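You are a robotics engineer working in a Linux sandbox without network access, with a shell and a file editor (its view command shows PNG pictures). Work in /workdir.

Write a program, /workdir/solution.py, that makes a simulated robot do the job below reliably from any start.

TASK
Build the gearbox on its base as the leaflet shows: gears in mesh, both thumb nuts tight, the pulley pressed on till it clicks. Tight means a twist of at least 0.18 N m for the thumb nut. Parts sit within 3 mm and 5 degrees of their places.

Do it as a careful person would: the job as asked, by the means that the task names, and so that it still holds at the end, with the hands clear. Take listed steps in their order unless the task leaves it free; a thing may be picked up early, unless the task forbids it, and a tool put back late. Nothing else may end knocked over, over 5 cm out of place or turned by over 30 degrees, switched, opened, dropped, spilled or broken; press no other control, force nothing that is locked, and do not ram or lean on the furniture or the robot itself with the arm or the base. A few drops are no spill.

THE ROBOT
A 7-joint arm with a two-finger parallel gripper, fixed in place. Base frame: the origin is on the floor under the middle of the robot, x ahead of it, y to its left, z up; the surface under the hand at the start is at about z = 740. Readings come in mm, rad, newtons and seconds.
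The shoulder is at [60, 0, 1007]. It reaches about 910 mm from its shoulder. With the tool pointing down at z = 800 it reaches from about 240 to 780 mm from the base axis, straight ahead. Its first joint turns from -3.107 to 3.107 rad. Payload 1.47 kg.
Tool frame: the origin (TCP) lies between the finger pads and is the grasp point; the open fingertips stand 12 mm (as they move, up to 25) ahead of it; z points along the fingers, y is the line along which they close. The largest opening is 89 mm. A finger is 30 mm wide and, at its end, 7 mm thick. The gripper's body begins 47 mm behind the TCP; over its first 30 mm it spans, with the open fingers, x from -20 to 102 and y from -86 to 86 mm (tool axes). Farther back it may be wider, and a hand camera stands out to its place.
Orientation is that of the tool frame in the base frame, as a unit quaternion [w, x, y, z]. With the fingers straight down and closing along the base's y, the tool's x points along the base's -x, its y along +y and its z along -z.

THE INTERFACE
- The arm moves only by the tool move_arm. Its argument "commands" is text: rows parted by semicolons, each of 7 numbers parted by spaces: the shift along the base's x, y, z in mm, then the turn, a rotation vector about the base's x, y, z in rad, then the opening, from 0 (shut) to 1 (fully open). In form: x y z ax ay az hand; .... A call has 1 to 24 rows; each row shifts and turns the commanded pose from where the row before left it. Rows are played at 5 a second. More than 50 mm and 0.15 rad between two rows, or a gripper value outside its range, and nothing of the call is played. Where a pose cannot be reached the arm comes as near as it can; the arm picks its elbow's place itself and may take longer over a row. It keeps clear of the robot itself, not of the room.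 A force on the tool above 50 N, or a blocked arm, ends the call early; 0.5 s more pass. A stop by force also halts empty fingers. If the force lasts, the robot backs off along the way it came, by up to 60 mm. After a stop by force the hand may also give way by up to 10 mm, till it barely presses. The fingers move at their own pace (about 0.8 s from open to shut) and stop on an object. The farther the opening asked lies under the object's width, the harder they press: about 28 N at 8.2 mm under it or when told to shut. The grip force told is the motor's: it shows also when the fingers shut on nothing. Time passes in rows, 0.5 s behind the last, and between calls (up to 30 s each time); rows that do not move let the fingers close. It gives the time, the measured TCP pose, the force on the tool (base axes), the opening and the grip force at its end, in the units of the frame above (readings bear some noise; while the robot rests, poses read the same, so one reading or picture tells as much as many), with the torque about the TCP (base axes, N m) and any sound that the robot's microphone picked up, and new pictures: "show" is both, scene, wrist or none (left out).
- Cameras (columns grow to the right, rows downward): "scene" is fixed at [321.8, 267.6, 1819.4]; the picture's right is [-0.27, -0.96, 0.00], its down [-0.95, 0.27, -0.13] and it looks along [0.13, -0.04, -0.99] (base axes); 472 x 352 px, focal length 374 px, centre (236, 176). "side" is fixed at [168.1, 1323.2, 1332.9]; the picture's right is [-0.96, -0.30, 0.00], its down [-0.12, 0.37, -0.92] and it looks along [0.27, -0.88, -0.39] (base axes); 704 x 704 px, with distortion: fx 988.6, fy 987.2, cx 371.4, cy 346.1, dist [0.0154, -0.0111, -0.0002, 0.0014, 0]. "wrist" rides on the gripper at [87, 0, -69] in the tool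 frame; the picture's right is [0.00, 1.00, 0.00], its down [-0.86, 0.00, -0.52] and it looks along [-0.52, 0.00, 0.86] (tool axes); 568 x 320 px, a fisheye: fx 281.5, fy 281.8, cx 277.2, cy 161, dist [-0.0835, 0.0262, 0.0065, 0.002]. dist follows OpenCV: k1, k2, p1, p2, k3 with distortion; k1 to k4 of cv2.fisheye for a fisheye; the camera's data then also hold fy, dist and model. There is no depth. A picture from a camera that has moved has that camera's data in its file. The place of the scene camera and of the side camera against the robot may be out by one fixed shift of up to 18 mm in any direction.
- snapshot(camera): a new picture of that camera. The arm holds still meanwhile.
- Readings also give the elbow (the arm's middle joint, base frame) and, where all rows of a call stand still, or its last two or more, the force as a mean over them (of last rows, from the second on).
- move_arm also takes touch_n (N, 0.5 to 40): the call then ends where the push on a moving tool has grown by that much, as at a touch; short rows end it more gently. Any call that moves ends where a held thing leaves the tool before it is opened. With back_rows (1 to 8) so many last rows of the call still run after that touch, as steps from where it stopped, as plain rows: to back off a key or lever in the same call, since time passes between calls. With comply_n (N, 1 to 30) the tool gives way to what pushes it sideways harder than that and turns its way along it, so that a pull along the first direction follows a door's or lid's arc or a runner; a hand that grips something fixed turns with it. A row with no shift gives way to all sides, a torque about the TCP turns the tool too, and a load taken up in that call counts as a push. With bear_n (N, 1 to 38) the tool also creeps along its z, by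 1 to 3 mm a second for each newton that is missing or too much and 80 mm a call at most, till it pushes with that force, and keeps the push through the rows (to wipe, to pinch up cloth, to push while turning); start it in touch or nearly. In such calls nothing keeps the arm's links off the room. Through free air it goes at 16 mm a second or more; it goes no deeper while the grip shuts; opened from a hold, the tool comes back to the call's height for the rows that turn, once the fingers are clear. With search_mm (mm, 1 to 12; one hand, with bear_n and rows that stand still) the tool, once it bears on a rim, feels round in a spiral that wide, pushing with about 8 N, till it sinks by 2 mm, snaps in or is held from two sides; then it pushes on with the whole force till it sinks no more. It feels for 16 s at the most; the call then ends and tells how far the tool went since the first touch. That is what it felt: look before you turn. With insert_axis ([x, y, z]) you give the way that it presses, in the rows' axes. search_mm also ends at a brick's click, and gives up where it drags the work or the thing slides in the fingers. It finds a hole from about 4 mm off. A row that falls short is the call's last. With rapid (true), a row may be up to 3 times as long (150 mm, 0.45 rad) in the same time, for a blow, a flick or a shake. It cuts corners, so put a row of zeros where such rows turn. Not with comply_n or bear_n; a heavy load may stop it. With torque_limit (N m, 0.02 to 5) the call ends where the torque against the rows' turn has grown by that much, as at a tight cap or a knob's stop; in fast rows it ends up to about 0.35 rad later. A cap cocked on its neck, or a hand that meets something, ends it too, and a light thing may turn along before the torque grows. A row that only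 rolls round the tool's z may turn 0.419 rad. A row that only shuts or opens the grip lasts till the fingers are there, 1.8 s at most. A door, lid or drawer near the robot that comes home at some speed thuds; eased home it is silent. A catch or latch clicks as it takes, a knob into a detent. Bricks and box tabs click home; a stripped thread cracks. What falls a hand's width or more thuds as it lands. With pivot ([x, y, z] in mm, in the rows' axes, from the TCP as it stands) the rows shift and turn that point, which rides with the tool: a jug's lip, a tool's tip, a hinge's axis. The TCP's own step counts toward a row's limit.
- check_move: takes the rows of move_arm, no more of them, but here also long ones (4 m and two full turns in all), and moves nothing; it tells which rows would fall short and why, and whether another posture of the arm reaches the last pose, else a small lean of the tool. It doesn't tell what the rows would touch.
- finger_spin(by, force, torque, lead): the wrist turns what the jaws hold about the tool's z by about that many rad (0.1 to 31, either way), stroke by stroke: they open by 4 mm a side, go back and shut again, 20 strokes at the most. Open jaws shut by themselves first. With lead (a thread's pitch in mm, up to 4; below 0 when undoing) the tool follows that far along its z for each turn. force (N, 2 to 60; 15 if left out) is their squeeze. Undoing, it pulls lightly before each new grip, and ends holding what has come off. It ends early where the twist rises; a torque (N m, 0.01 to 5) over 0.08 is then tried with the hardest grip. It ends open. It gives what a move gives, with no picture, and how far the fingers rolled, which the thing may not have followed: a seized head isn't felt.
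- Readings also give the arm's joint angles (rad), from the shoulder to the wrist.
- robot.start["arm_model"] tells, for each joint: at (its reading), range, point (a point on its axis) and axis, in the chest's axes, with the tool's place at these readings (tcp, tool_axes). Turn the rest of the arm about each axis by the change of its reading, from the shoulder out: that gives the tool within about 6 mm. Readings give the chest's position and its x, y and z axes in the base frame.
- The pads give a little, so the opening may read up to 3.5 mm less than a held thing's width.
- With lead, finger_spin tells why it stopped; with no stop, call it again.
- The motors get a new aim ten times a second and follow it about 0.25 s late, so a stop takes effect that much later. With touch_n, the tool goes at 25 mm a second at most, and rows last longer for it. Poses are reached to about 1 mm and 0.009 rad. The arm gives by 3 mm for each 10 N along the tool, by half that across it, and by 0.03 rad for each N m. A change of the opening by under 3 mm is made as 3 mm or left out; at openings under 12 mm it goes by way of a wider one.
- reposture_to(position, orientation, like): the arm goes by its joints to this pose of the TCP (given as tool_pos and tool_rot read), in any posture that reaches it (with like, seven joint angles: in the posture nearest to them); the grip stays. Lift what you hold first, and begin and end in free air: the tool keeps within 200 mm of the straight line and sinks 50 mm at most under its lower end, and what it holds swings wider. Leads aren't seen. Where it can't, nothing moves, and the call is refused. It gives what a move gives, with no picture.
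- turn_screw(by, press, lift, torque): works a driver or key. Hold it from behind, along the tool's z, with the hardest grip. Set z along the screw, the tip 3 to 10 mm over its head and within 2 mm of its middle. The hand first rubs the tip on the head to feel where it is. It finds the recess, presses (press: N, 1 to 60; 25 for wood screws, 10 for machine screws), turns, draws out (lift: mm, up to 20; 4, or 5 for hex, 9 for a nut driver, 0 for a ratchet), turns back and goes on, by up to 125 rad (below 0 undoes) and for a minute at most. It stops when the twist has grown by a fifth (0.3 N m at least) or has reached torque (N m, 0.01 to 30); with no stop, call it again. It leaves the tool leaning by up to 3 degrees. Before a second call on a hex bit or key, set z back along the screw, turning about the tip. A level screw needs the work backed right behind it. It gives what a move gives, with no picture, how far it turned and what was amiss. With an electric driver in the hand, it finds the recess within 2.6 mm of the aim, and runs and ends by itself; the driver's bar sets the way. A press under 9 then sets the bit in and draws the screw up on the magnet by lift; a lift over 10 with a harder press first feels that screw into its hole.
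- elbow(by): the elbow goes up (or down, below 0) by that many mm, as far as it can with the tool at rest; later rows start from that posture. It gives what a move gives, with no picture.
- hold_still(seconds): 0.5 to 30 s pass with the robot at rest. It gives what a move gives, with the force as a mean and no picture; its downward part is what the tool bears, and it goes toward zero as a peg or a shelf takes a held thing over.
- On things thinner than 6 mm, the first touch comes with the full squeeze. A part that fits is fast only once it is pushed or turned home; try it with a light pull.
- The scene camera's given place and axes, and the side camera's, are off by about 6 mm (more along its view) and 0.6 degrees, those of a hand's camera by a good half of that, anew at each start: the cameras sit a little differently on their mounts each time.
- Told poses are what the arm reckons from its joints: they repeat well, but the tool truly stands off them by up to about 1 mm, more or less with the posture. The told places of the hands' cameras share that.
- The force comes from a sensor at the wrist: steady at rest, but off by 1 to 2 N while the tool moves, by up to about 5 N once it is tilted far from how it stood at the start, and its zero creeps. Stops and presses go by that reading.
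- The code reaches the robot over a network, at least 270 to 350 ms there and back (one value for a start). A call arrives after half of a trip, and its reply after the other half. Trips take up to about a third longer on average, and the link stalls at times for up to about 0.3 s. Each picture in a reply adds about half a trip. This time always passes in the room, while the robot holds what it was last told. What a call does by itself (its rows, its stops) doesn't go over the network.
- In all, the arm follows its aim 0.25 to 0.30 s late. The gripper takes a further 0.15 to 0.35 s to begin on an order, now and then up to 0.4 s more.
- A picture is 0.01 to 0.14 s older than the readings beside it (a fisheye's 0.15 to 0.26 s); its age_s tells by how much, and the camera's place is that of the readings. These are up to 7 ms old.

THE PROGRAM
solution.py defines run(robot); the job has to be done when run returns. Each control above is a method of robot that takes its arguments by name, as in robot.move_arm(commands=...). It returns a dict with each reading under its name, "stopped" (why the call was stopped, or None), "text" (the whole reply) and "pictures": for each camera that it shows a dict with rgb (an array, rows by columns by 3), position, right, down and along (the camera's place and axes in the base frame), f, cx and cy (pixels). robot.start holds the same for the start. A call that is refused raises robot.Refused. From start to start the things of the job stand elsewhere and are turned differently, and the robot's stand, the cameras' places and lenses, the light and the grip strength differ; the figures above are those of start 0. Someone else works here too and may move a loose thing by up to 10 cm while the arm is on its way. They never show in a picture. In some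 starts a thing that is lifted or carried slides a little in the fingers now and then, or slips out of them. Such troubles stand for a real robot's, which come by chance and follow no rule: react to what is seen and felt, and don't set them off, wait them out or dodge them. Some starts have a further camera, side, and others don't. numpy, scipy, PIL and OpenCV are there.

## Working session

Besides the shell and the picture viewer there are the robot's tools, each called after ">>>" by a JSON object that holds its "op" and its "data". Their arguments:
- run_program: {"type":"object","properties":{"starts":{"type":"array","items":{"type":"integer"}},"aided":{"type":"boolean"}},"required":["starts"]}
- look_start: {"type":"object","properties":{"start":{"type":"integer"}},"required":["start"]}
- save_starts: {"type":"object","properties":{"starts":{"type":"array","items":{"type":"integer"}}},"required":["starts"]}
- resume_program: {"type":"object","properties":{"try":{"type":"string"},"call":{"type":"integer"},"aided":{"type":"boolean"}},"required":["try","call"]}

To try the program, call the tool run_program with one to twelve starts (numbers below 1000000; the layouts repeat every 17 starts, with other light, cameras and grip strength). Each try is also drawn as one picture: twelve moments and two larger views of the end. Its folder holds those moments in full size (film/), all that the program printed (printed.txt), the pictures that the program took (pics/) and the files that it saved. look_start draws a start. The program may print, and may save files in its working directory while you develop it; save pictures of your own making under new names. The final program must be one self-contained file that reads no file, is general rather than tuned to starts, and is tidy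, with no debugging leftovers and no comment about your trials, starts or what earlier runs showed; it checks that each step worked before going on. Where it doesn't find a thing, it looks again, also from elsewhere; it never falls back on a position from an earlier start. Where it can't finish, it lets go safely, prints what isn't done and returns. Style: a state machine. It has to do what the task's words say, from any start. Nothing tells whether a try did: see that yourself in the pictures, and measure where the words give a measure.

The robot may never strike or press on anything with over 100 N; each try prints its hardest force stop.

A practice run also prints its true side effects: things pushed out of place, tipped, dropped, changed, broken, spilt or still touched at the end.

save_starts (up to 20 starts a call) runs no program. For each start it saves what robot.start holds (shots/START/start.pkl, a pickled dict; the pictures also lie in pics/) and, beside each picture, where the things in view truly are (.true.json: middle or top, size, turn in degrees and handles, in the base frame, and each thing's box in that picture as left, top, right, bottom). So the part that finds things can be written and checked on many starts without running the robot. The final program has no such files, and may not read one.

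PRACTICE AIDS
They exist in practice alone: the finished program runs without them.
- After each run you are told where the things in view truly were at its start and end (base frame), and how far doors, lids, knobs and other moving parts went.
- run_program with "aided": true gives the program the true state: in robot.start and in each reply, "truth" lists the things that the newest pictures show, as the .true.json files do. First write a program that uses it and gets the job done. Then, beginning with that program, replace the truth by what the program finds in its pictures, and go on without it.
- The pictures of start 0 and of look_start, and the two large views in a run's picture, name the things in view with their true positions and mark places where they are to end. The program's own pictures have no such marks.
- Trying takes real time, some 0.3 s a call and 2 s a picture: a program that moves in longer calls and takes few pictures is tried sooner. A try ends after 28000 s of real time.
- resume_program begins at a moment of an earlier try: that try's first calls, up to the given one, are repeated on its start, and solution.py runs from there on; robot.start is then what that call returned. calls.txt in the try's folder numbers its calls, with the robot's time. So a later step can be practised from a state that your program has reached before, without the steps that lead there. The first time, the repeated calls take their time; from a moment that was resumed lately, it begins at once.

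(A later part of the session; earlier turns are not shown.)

View /workdir/view/a.png

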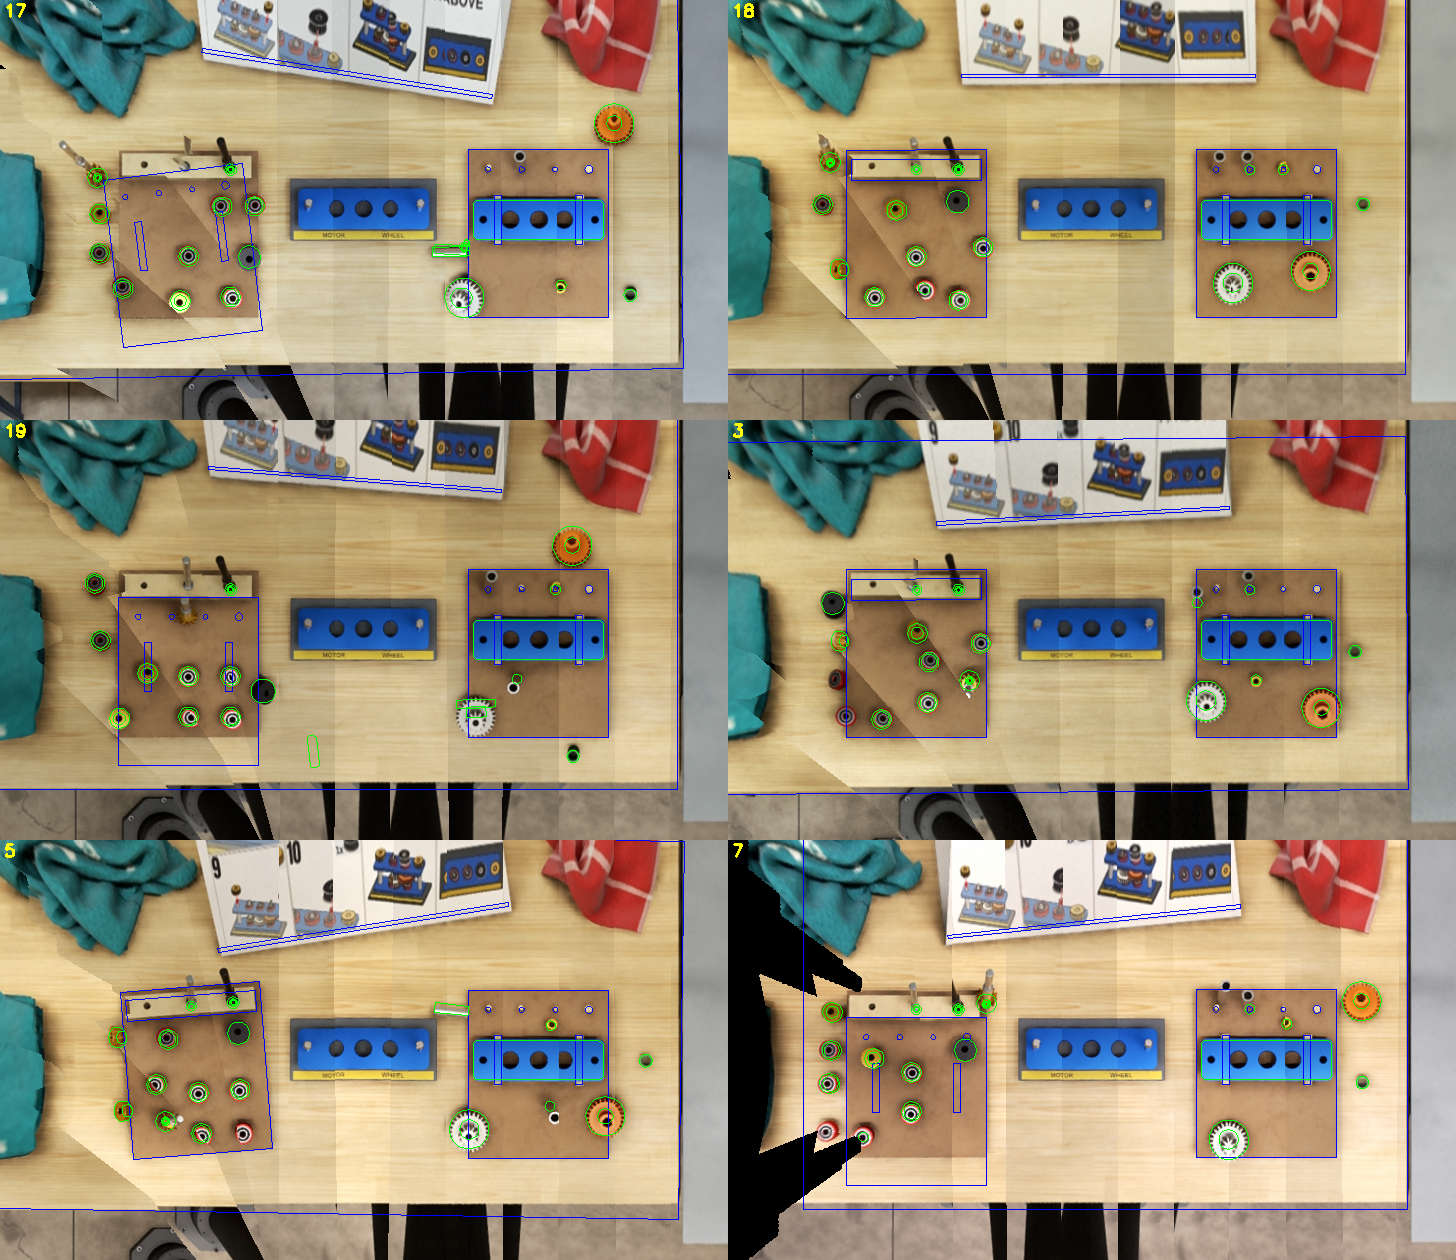

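```bash
cd /workdir && ls && wc -l src/*.py dev/*.py
```

```text
dev
pics
runs
shots
solution.py
src
start0
view
  283 src/p1_geometry.py
  177 src/p2_shapes.py
  299 src/p3_vision.py
   89 src/p4_bench.py
   87 src/p5_arm.py
  136 dev/base.py
   25 dev/cal0.py
   41 dev/cal1.py
   25 dev/det0.py
   25 dev/exp1.py
   37 dev/exp2.py
   19 dev/exp3.py
   12 dev/exp4.py
   12 dev/exp5.py
  100 dev/explib.py
   46 dev/load.py
   55 dev/meas.py
   17 dev/mosaic.py
    6 dev/show.py
   30 dev/spy.py
   12 dev/t1.py
 1533 total
```

```bash
cd /workdir && cat src/p1_geometry.py src/p2_shapes.py
```

```text
"""Builds the gearbox of the leaflet with the wrist camera and the wrist force sensor.

Lengths are in mm, angles in rad, forces in N. A tool pose is a TCP position, a heading (the
compass direction of the camera side of the hand) and a pitch (0 with the fingers straight down).
"""
import itertools
import math
from dataclasses import dataclass, field
from enum import Enum, auto
from functools import lru_cache

import cv2
import numpy as np
from scipy.spatial.transform import Rotation

# ---------------------------------------------------------------- geometry

X, Y, UP = np.eye(3)
ORIGIN = np.zeros(3)
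DEG = math.pi / 180
TABLE_Z = 740.0


def vec(*values):
    return np.array(values, float)


def norm(v):
    return np.linalg.norm(v, axis=-1)


def unit(v):
    return v / (np.linalg.norm(v, axis=-1, keepdims=True) + 1e-12)


def rot(rotation_vector):
    return Rotation.from_rotvec(rotation_vector).as_matrix()


def rotvec(matrix):
    return Rotation.from_matrix(matrix).as_rotvec()


def wrap(angle, period=2 * math.pi):
    return (angle + period / 2) % period - period / 2


def compass(angle):
    """Level unit vectors at these angles from the x axis."""
    return np.stack([np.cos(angle), np.sin(angle), np.zeros_like(angle, float)], -1)


def bearing_of(v):
    return math.atan2(v[1], v[0])


def swing(a, b):
    """The shortest rotation that takes the direction a to the direction b."""
    axis = np.cross(a, b)
    if norm(axis) < 1e-9:
        axis = 1e-9 * np.cross(a, (1.0, 0.1, 0.0))
    return rot(axis / norm(axis) * math.atan2(norm(axis), a @ b))


def grid(*ranges):
    return np.stack(np.meshgrid(*ranges, indexing="ij"), -1).reshape(-1, len(ranges)).astype(float)


@dataclass(frozen=True, eq=False)
class Frame:
    """A rigid pose: an origin, and axes as columns."""
    p: np.ndarray
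    R: np.ndarray = field(default_factory=lambda: np.eye(3))

    def out(self, local):
        return np.asarray(local, float) @ self.R.T + self.p

    def into(self, world):
        return (np.asarray(world, float) - self.p) @ self.R

    def __matmul__(self, other):
        return Frame(self.out(other.p), self.R @ other.R)

    def inverse(self):
        return Frame(-self.p @ self.R, self.R.T)

    def moved(self, shift=(0, 0, 0), turn=(0, 0, 0), pivot=None):
        turned, pivot = rot(turn), self.p if pivot is None else pivot
        return Frame(pivot + turned @ (self.p - pivot) + shift, turned @ self.R)

    @property
    def axis(self):
        return self.R[:, 2]

    @property
    def tilt(self):
        return math.acos(np.clip(self.R[2, 2], -1, 1))

    @property
    def yaw(self):
        return bearing_of(self.R[:, 0])


# ---------------------------------------------------------------- the hand and its camera

FULL_OPENING = 88.8
CAMERA_PITCH = 0.5436
NOMINAL_MOUNT = Frame(vec(86.7, 0, -69.3), rot((0, -CAMERA_PITCH, 0)) @ rot((0, 0, math.pi / 2)))


def tool_axes(heading, pitch=0.0):
    x = math.cos(pitch) * compass(heading) + math.sin(pitch) * UP
    z = math.sin(pitch) * compass(heading) - math.cos(pitch) * UP
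    return np.column_stack([x, np.cross(z, x), z])


def tip_reach(opening):
    """How far the fingertips, which swing on 55 mm links, stand ahead of the TCP."""
    return math.sqrt(55.0 ** 2 - (opening / 2 - 9.0) ** 2) - 29.9


def finger_boxes(opening):
    """One finger as boxes (low corner, high corner) in the tool frame; the other is its mirror."""
    pad, tip = opening / 2, tip_reach(opening)
    return np.array([[(-16, pad, tip - 40), (16, pad + 6.5, tip)],
                     [(-10, pad + 6.5, tip - 40), (10, pad + 13, tip - 8)],
                     [(-14, pad + 2, tip - 70), (14, pad + 17, tip - 40)],
                     [(-12, pad + 17, tip - 80), (12, pad + 34, tip - 48)],
                     [(-8, pad + 34, tip - 95), (8, min(pad + 51, 87), tip - 57)]])


def corners(box):
    return grid(*np.transpose(box))


class View:
    """A wrist picture with its fisheye model, its pose and the pixels that the fingers leave free."""

    def __init__(self, picture, tool, opening, mount):
        self.image = np.asarray(picture["rgb"], np.float32)
        self.smooth = cv2.GaussianBlur(self.image, (0, 0), 0.6)
        self.focal = vec(picture["f"], picture["fy"])
        self.centre = vec(picture["cx"], picture["cy"])
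        self.dist = np.asarray(picture["dist"], float)
        self.tool, self.camera = tool, tool @ mount
        self.colours = self.unexplained = None
        self.size = self.image.shape[:2]
        fingers = [tool.out(corners(box) * (1, side, 1)) for box in finger_boxes(opening) for side in (-1, 1)]
        lens = self.camera.out(circle(170, 100, spacing=20)[0])
        self.free = self.silhouette([lens]) & ~self.silhouette(fingers, grow=2)

    def project(self, points):
        q = self.camera.into(points)
        off_axis = np.hypot(q[..., 0], q[..., 1]) + 1e-9
        angle = np.arctan2(off_axis, q[..., 2])
        return q[..., :2] * (angle * self._stretch(angle) / off_axis)[..., None] * self.focal + self.centre

    def _stretch(self, angle):
        k, s = self.dist, np.minimum(angle, 1.4) ** 2
        return 1 + s * (k[0] + s * (k[1] + s * (k[2] + s * k[3])))

    def _rays(self, pixels):
        xy = (np.asarray(pixels, float) - self.centre) / self.focal
        radius = angle = norm(xy) + 1e-9
        for _ in range(5):
            angle = radius / self._stretch(angle)
        return np.concatenate([xy * (np.sin(angle) / radius)[..., None], np.cos(angle)[..., None]], -1)

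    def on_level(self, pixels, z):
        ray = self._rays(pixels) @ self.camera.R.T
        return self.camera.p + ray * ((z - self.camera.p[2]) / np.minimum(ray[..., 2], -0.05))[..., None]

    def silhouette(self, solids, grow=0):
        """The pixels covered by these convex point sets."""
        mask = np.zeros(self.size, np.uint8)
        for solid in solids:
            hull = cv2.convexHull(np.round(self.project(solid) * 16).astype(np.int32))
            cv2.fillConvexPoly(mask, hull, 1, shift=4)
        return (cv2.dilate(mask, np.ones((2 * grow + 1,) * 2, np.uint8)) if grow else mask) > 0

    def lookup(self, mask, pixels):
        """The mask's values at these pixels; zero beyond the picture."""
        column, row = np.moveaxis(np.round(pixels).astype(int), -1, 0)
        inside = (row >= 2) & (row < self.size[0] - 2) & (column >= 2) & (column < self.size[1] - 2)
        return mask[row * inside, column * inside] * inside

    def sees(self, points):
        return self.lookup(self.free, self.project(points))

    def sample(self, pixels):
        """Colours at a two-dimensional array of pixels."""
        return cv2.remap(self.smooth, pixels.astype(np.float32), None, cv2.INTER_CUBIC, borderMode=cv2.BORDER_REPLICATE)


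# ---------------------------------------------------------------- fitting outlines to pictures

def match_edges(view, points, tangents, blur):
    """Looks across each model edge for a picture edge within about `blur` pixels.

    Gives for each point its sensitivity (pixels across the edge per mm of motion), the pixels it is
    off by and a weight from 0 to 1 for how clear the edge is.
    """
    across = unit(np.cross(points - view.camera.p, tangents))
    pixels, ahead, aside = view.project(np.stack([points, points + 0.1 * tangents, points + 0.1 * across]))
    along = unit(ahead - pixels)
    normal = along[:, ::-1] * (1, -1)
    sensitivity = across * (10 * np.sum((aside - pixels) * normal, 1))[:, None]
    steps = np.arange(-math.ceil(5 * blur) - 3, math.ceil(5 * blur) + 4) / 2
    line = pixels[:, None] + steps[:, None] * normal[:, None]
    left, right = (view.sample(line + side * along[:, None]) for side in (-0.5, 0.5))
    profile = (left + right) / 2
    strength = norm(profile[:, 2:] - profile[:, :-2])
    strength = np.maximum(strength - 0.7 * norm(left - right)[:, 1:-1], 0)
    before, peak, after = strength[:, :-2], strength[:, 1:-1], strength[:, 2:]
    place = steps[2:-2] + 0.25 * (after - before) / np.maximum(2 * peak - before - after, 1e-3)
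    floor = 3 + 0.04 * norm(profile[:, 2:-2])
    clear = ((peak >= before) & (peak > after)) * peak ** 2 / (peak ** 2 + floor ** 2)
    vote = clear * np.exp(-0.5 * np.minimum((place / blur) ** 2, 50))
    best = np.arange(len(points)), np.argmax(vote * np.sqrt(peak), 1)
    return sensitivity, np.where(vote[best] > 0, place[best], 0), vote[best]


def visible_outline(shape, pose, view):
    points, tangents = shape.outline(pose.into(view.camera.p))
    points, tangents = pose.out(points), tangents @ pose.R.T
    seen = view.sees(points)
    return points[seen], tangents[seen]


def fit_pose(shape, pose, views, freedom, blurs=(3, 2.2, 1.5, 1, 0.8, 0.8)):
    """Moves the pose till the shape's outline lies on the pictures' edges.

    The columns of `freedom` are the allowed motions (shift, turn), each as large as it is likely to
    be. Gives the pose and the share of the outline that found an edge.
    """
    amount, score = np.zeros(freedom.shape[1]), 0.0
    for blur in blurs:
        rows, offsets, weights = [], [], []
        pivot = pose.out(shape.middle)
        for view in views:
            points, tangents = visible_outline(shape, pose, view)
            if len(points):
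                sensitivity, offset, weight = match_edges(view, points, tangents, blur)
                rows.append(np.hstack([sensitivity, np.cross(points - pivot, sensitivity)]) @ freedom)
                offsets.append(offset)
                weights.append(weight)
        if not rows:
            return pose, 0.0
        rows, offsets, weights = np.vstack(rows), np.hstack(offsets), np.hstack(weights)
        step = np.linalg.solve(rows.T * weights @ rows + np.eye(len(amount)), rows.T @ (weights * offsets) - amount)
        amount += step
        pose = pose.moved(*np.split(freedom @ step, 2), pivot)
        score = weights.sum() / (len(weights) + 5)
    return pose, score


def freedoms(shifts=(), turns=()):
    return np.array([np.r_[s, 0, 0, 0] for s in shifts] + [np.r_[0, 0, 0, t] for t in turns], float).T


def circle(radius, height, centre=(0, 0), spacing=2.0):
    angles = np.linspace(0, 2 * math.pi, max(16, int(2 * math.pi * radius / spacing)), endpoint=False)
    return radius * compass(angles) + (*centre, height), compass(angles + math.pi / 2)


def segment(a, b, spacing=2.0):
    a, b = vec(*a), vec(*b)
    count = max(1, int(norm(b - a) / spacing))
    return a + np.outer((np.arange(count) + 0.5) / count, b - a), np.tile(unit(b - a), (count, 1))


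def rectangle(x0, x1, y0, y1, height, corner=1.0, spacing=3.0):
    return ([segment((x, y0 + corner, height), (x, y1 - corner, height), spacing) for x in (x0, x1)]
            + [segment((x0 + corner, y, height), (x1 - corner, y, height), spacing / 2) for y in (y0, y1)])


def cylinder(radius, low, high, centre=(0, 0)):
    return np.vstack([circle(radius, height, centre, spacing=6)[0] for height in (low, high)])


def joined(edges):
    return tuple(np.vstack(side) for side in zip(*edges))


# ---------------------------------------------------------------- the parts of the kit

HOLE_PITCH = 38.45
STUD_Y = 80.0
STUD_TOP = 63.3
BASE_HEIGHT = 22.0
BOARD_HEIGHT = 11.0
LEAFLET_SLOPE = 62 * DEG


@dataclass(frozen=True)
class Band:
    """A cylindrical section of a part. Teeth stand on it from `root` out to `radius`."""
    radius: float
    low: float
    high: float
    painted: bool = True
    teeth: int = 0
    root: float = 0.0


class Turned:
    """A round part, as a stack of bands along z from its foot."""

    def __init__(self, name, colour, bands, grip, bore=0.0, rings=(), either_way=False):
        self.name, self.colour, self.bands, self.grip = name, colour, bands, bands[grip]
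        self.bore, self.either_way = bore, either_way
        self.height, self.radius = bands[-1].high, max(b.radius for b in bands)
        self.middle = vec(0, 0, self.height / 2)
        painted = [b for b in bands if b.painted]
        self.heart = UP * np.average([(b.low + b.high) / 2 for b in painted], weights=[b.radius * (b.high - b.low) for b in painted])
        rims = [(b.root or b.radius - 0.1, h) for b in bands for h in (b.low, b.high)]
        rims += [(bore, h) for h in (0, self.height) if bore] + list(rings)
        self.rims = joined([circle(r, h) for r, h in rims])
        self.solids = [cylinder(b.radius, b.low, b.high) for b in bands]
        self.paint = [cylinder((b.radius + (b.root or b.radius)) / 2, b.low, b.high) for b in painted]
        self.skin = np.vstack([circle(r, h, spacing=3)[0] for b in bands for r, h in
                               [(b.radius, h) for h in np.linspace(b.low, b.high, 2 + int((b.high - b.low) / 6))]
                               + [(r, b.high) for r in np.arange(b.radius - 6, 3, -6)]])

    def outline(self, eye):
        edges = [self.rims]
        distance = norm(eye[:2])
        for band in self.bands:
            if distance > band.radius + 1 and band.high - band.low > 3 and not band.teeth:
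                for side in (-1, 1):
                    flank = band.radius * compass(bearing_of(eye) + side * math.acos(band.radius / distance))
                    edges.append(segment(flank + UP * band.low, flank + UP * band.high, 2 * norm(eye) / distance))
        points, tangents = joined(edges)
        shown = ~self.hides(points, eye)
        return points[shown], tangents[shown]

    def hides(self, points, eye):
        ray = eye - points
        nearest = -np.sum(points[:, :2] * ray[:, :2], 1) / (np.sum(ray[:, :2] ** 2, 1) + 1e-9)
        hidden = np.zeros(len(points), bool)
        for band in self.bands:
            a, b = ((h - points[:, 2]) / (ray[:, 2] + 1e-9) for h in (band.low + 0.05, band.high - 0.05))
            enter, leave = np.maximum(np.minimum(a, b), 0), np.minimum(np.maximum(a, b), 1)
            closest = points[:, :2] + np.clip(nearest, enter, leave)[:, None] * ray[:, :2]
            hidden |= (enter < leave) & (norm(closest) < band.radius - 0.25)
        return hidden


class Plate:
    """The bearing plate, lengthwise along y."""
    name, colour, either_way = "bearing plate", "blue", True
    height, radius, bore = 6.0, 96.0, 0.0
    middle = heart = vec(0, 0, 3)
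    grip = Band(28, 0, 6)
    bands = [grip]
    solids = paint = [np.vstack([cylinder(8, 0, 6, (x, y)) for x in (-20, 20) for y in (-85, 85)])]
    skin = grid(np.linspace(-28, 28, 11), np.linspace(-93, 93, 38), (0, 6))
    face = joined([circle(11.93, 0, (0, y * HOLE_PITCH)) for y in (-1, 0, 1)] + [circle(5.05, 0, (0, y * STUD_Y)) for y in (-1, 1)]
                  + rectangle(-28, 28, -92.8, 92.8, 0, corner=9))

    def outline(self, eye):
        return self.face[0] + UP * (5.8 if eye[2] > 3 else 0.2), self.face[1]

    def hides(self, points, eye):
        reach = (3 - points[:, 2:]) / (eye[2] - points[:, 2:])
        crossing = points + (eye - points) * reach
        return (reach[:, 0] > 0) & (abs(crossing[:, 0]) < 30) & (abs(crossing[:, 1]) < 95)


def shaft(length, middle, painted=False):
    """The bands of an 8 mm shaft with chamfered ends around its middle bands."""
    return [Band(3, 0, 1.5, painted), Band(4, 1.5, middle[0].low, painted), *middle,
            Band(4, middle[-1].high, length - 1.5, painted), Band(3, length - 1.5, length, painted)]


BEARING = Turned("flange bearing", "red", [Band(11, 0, 5), Band(14, 5, 13)], 1, 4.5, [(r, 13.2) for r in (6.3, 9.2, 11.05)])
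PINION = Turned("pinion shaft", "gold", shaft(78, [Band(14, 13, 24, teeth=12, root=9.6), Band(6, 24, 48, False)]), -2)
PLAIN_SHAFT = Turned("plain shaft", "steel", shaft(70, [Band(7, 12, 13.8)], True), -2)
HEX_SHAFT = Turned("hex shaft", "black", shaft(84, [Band(8.5, 12, 13.8), Band(5.5, 13.8, 39.7)], True), -2)
WIDE_SPACER = Turned("wide spacer", "green", [Band(9, 0, 12)], 0, 7.0, either_way=True)
NARROW_SPACER = Turned("narrow spacer", "gold", [Band(7, 0, 12)], 0, 4.3, either_way=True)
DOUBLE_GEAR = Turned("double gear", "white", [Band(28, 0, 10, teeth=26, root=23.1), Band(14, 10, 24, teeth=12, root=9.1)], 0, 4.2)
OUTPUT_GEAR = Turned("output gear", "orange", [Band(28, 0, 10, teeth=26, root=23.1), Band(11, 10, 24)], 1, 5.8)
STANDOFF = Turned("long standoff", "steel", [Band(7, 0, 48)], 0, 4.3, either_way=True)
NUT = Turned("thumb nut", "gold", [Band(8.5, 0, 5), Band(14.1, 5, 15)], 1, 4.45)
PULLEY = Turned("pulley", "black", [Band(16, 0, 15)], 0, 4.6, either_way=True)
PLATE = Plate()



@dataclass(eq=False)
class Part:
    kind: object
    pose: Frame
    score: float = 1.0

    @property
    def centre(self):
        return self.pose.out(self.kind.middle)

    @property
    def skin(self):
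        return self.pose.out(self.kind.skin)

    @property
    def solids(self):
        return [self.pose.out(solid) for solid in self.kind.solids]

    def contains(self, point):
        x, y, z = self.pose.into(point)
        if self.kind is PLATE:
            return abs(x) < 28 and abs(y) < 93 and 0 < z < 6
        return any(math.hypot(x, y) < b.radius + 2 and b.low - 2 < z < b.high + 2 for b in self.kind.bands)


class Gearbox:
    """The base with the parts built on it so far; x runs away from the label, y towards MOTOR."""
    middle = ORIGIN
    deck = joined([circle(11.93, 0, (0, y * HOLE_PITCH)) for y in (-1, 0, 1)] + rectangle(-28, 28, -92.8, 92.8, 0, corner=9))
    label = joined(rectangle(-43, -30.66, -100.1, 100.1, -11.7, spacing=1.5))
    bare = ([grid((-45, 45), (-105, 105), (-BASE_HEIGHT, -11.5)), grid((-28, 28), (-93, 93), (-12, 0))]
            + [cylinder(4, 0, STUD_TOP, (0, y)) for y in (-STUD_Y, STUD_Y)])

    def __init__(self):
        self.parts = []

    @property
    def solids(self):
        return self.bare + [solid for part in self.parts for solid in part.solids]

    def outline(self, eye):
        points, tangents = self.label
        crossing = points + (eye - points) * (-points[:, 2:] / (eye[2] - points[:, 2:]))
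        shown = (abs(crossing[:, 0]) > 29.5) | (abs(crossing[:, 1]) > 95)
        edges = [self.deck, (points[shown], tangents[shown])]
        for part in self.parts:
            points, tangents = joined(edges)
            shown = ~part.kind.hides(points - part.pose.p, eye - part.pose.p)
            edges = [(points[shown], tangents[shown])]
            if part.kind in (BEARING, PLATE):
                points, tangents = part.kind.outline(eye - part.pose.p)
                edges.append((points[::3] + part.pose.p, tangents[::3]))
        return joined(edges)


class Board:
    """One of the two boards that the parts are laid out on: one has a rack, the other rails and pegs."""
    middle = ORIGIN
    face = joined(rectangle(-120, 120, -100, 100, 0, spacing=6))
    slab = grid((-120, 120), (-100, 100), (-BOARD_HEIGHT, 0))
    rack = [grid((77, 107), (-92.5, 92.5), (0, 12.5))]
    rack_holes = grid([92], (-60, 0, 60), [1])
    pegs = ([grid((-15, 55), (y - 5, y + 5), (0, 10)) for y in (-58, 58)]
            + [cylinder(radius, 0, height, (92, y)) for y, radius, height in ((72, 3.7, 15), (24, 3.7, 15), (-24, 3.4, 9), (-72, 5.5, 9))])

    def outline(self, eye):
        return self.face


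BOARD = Board()
```

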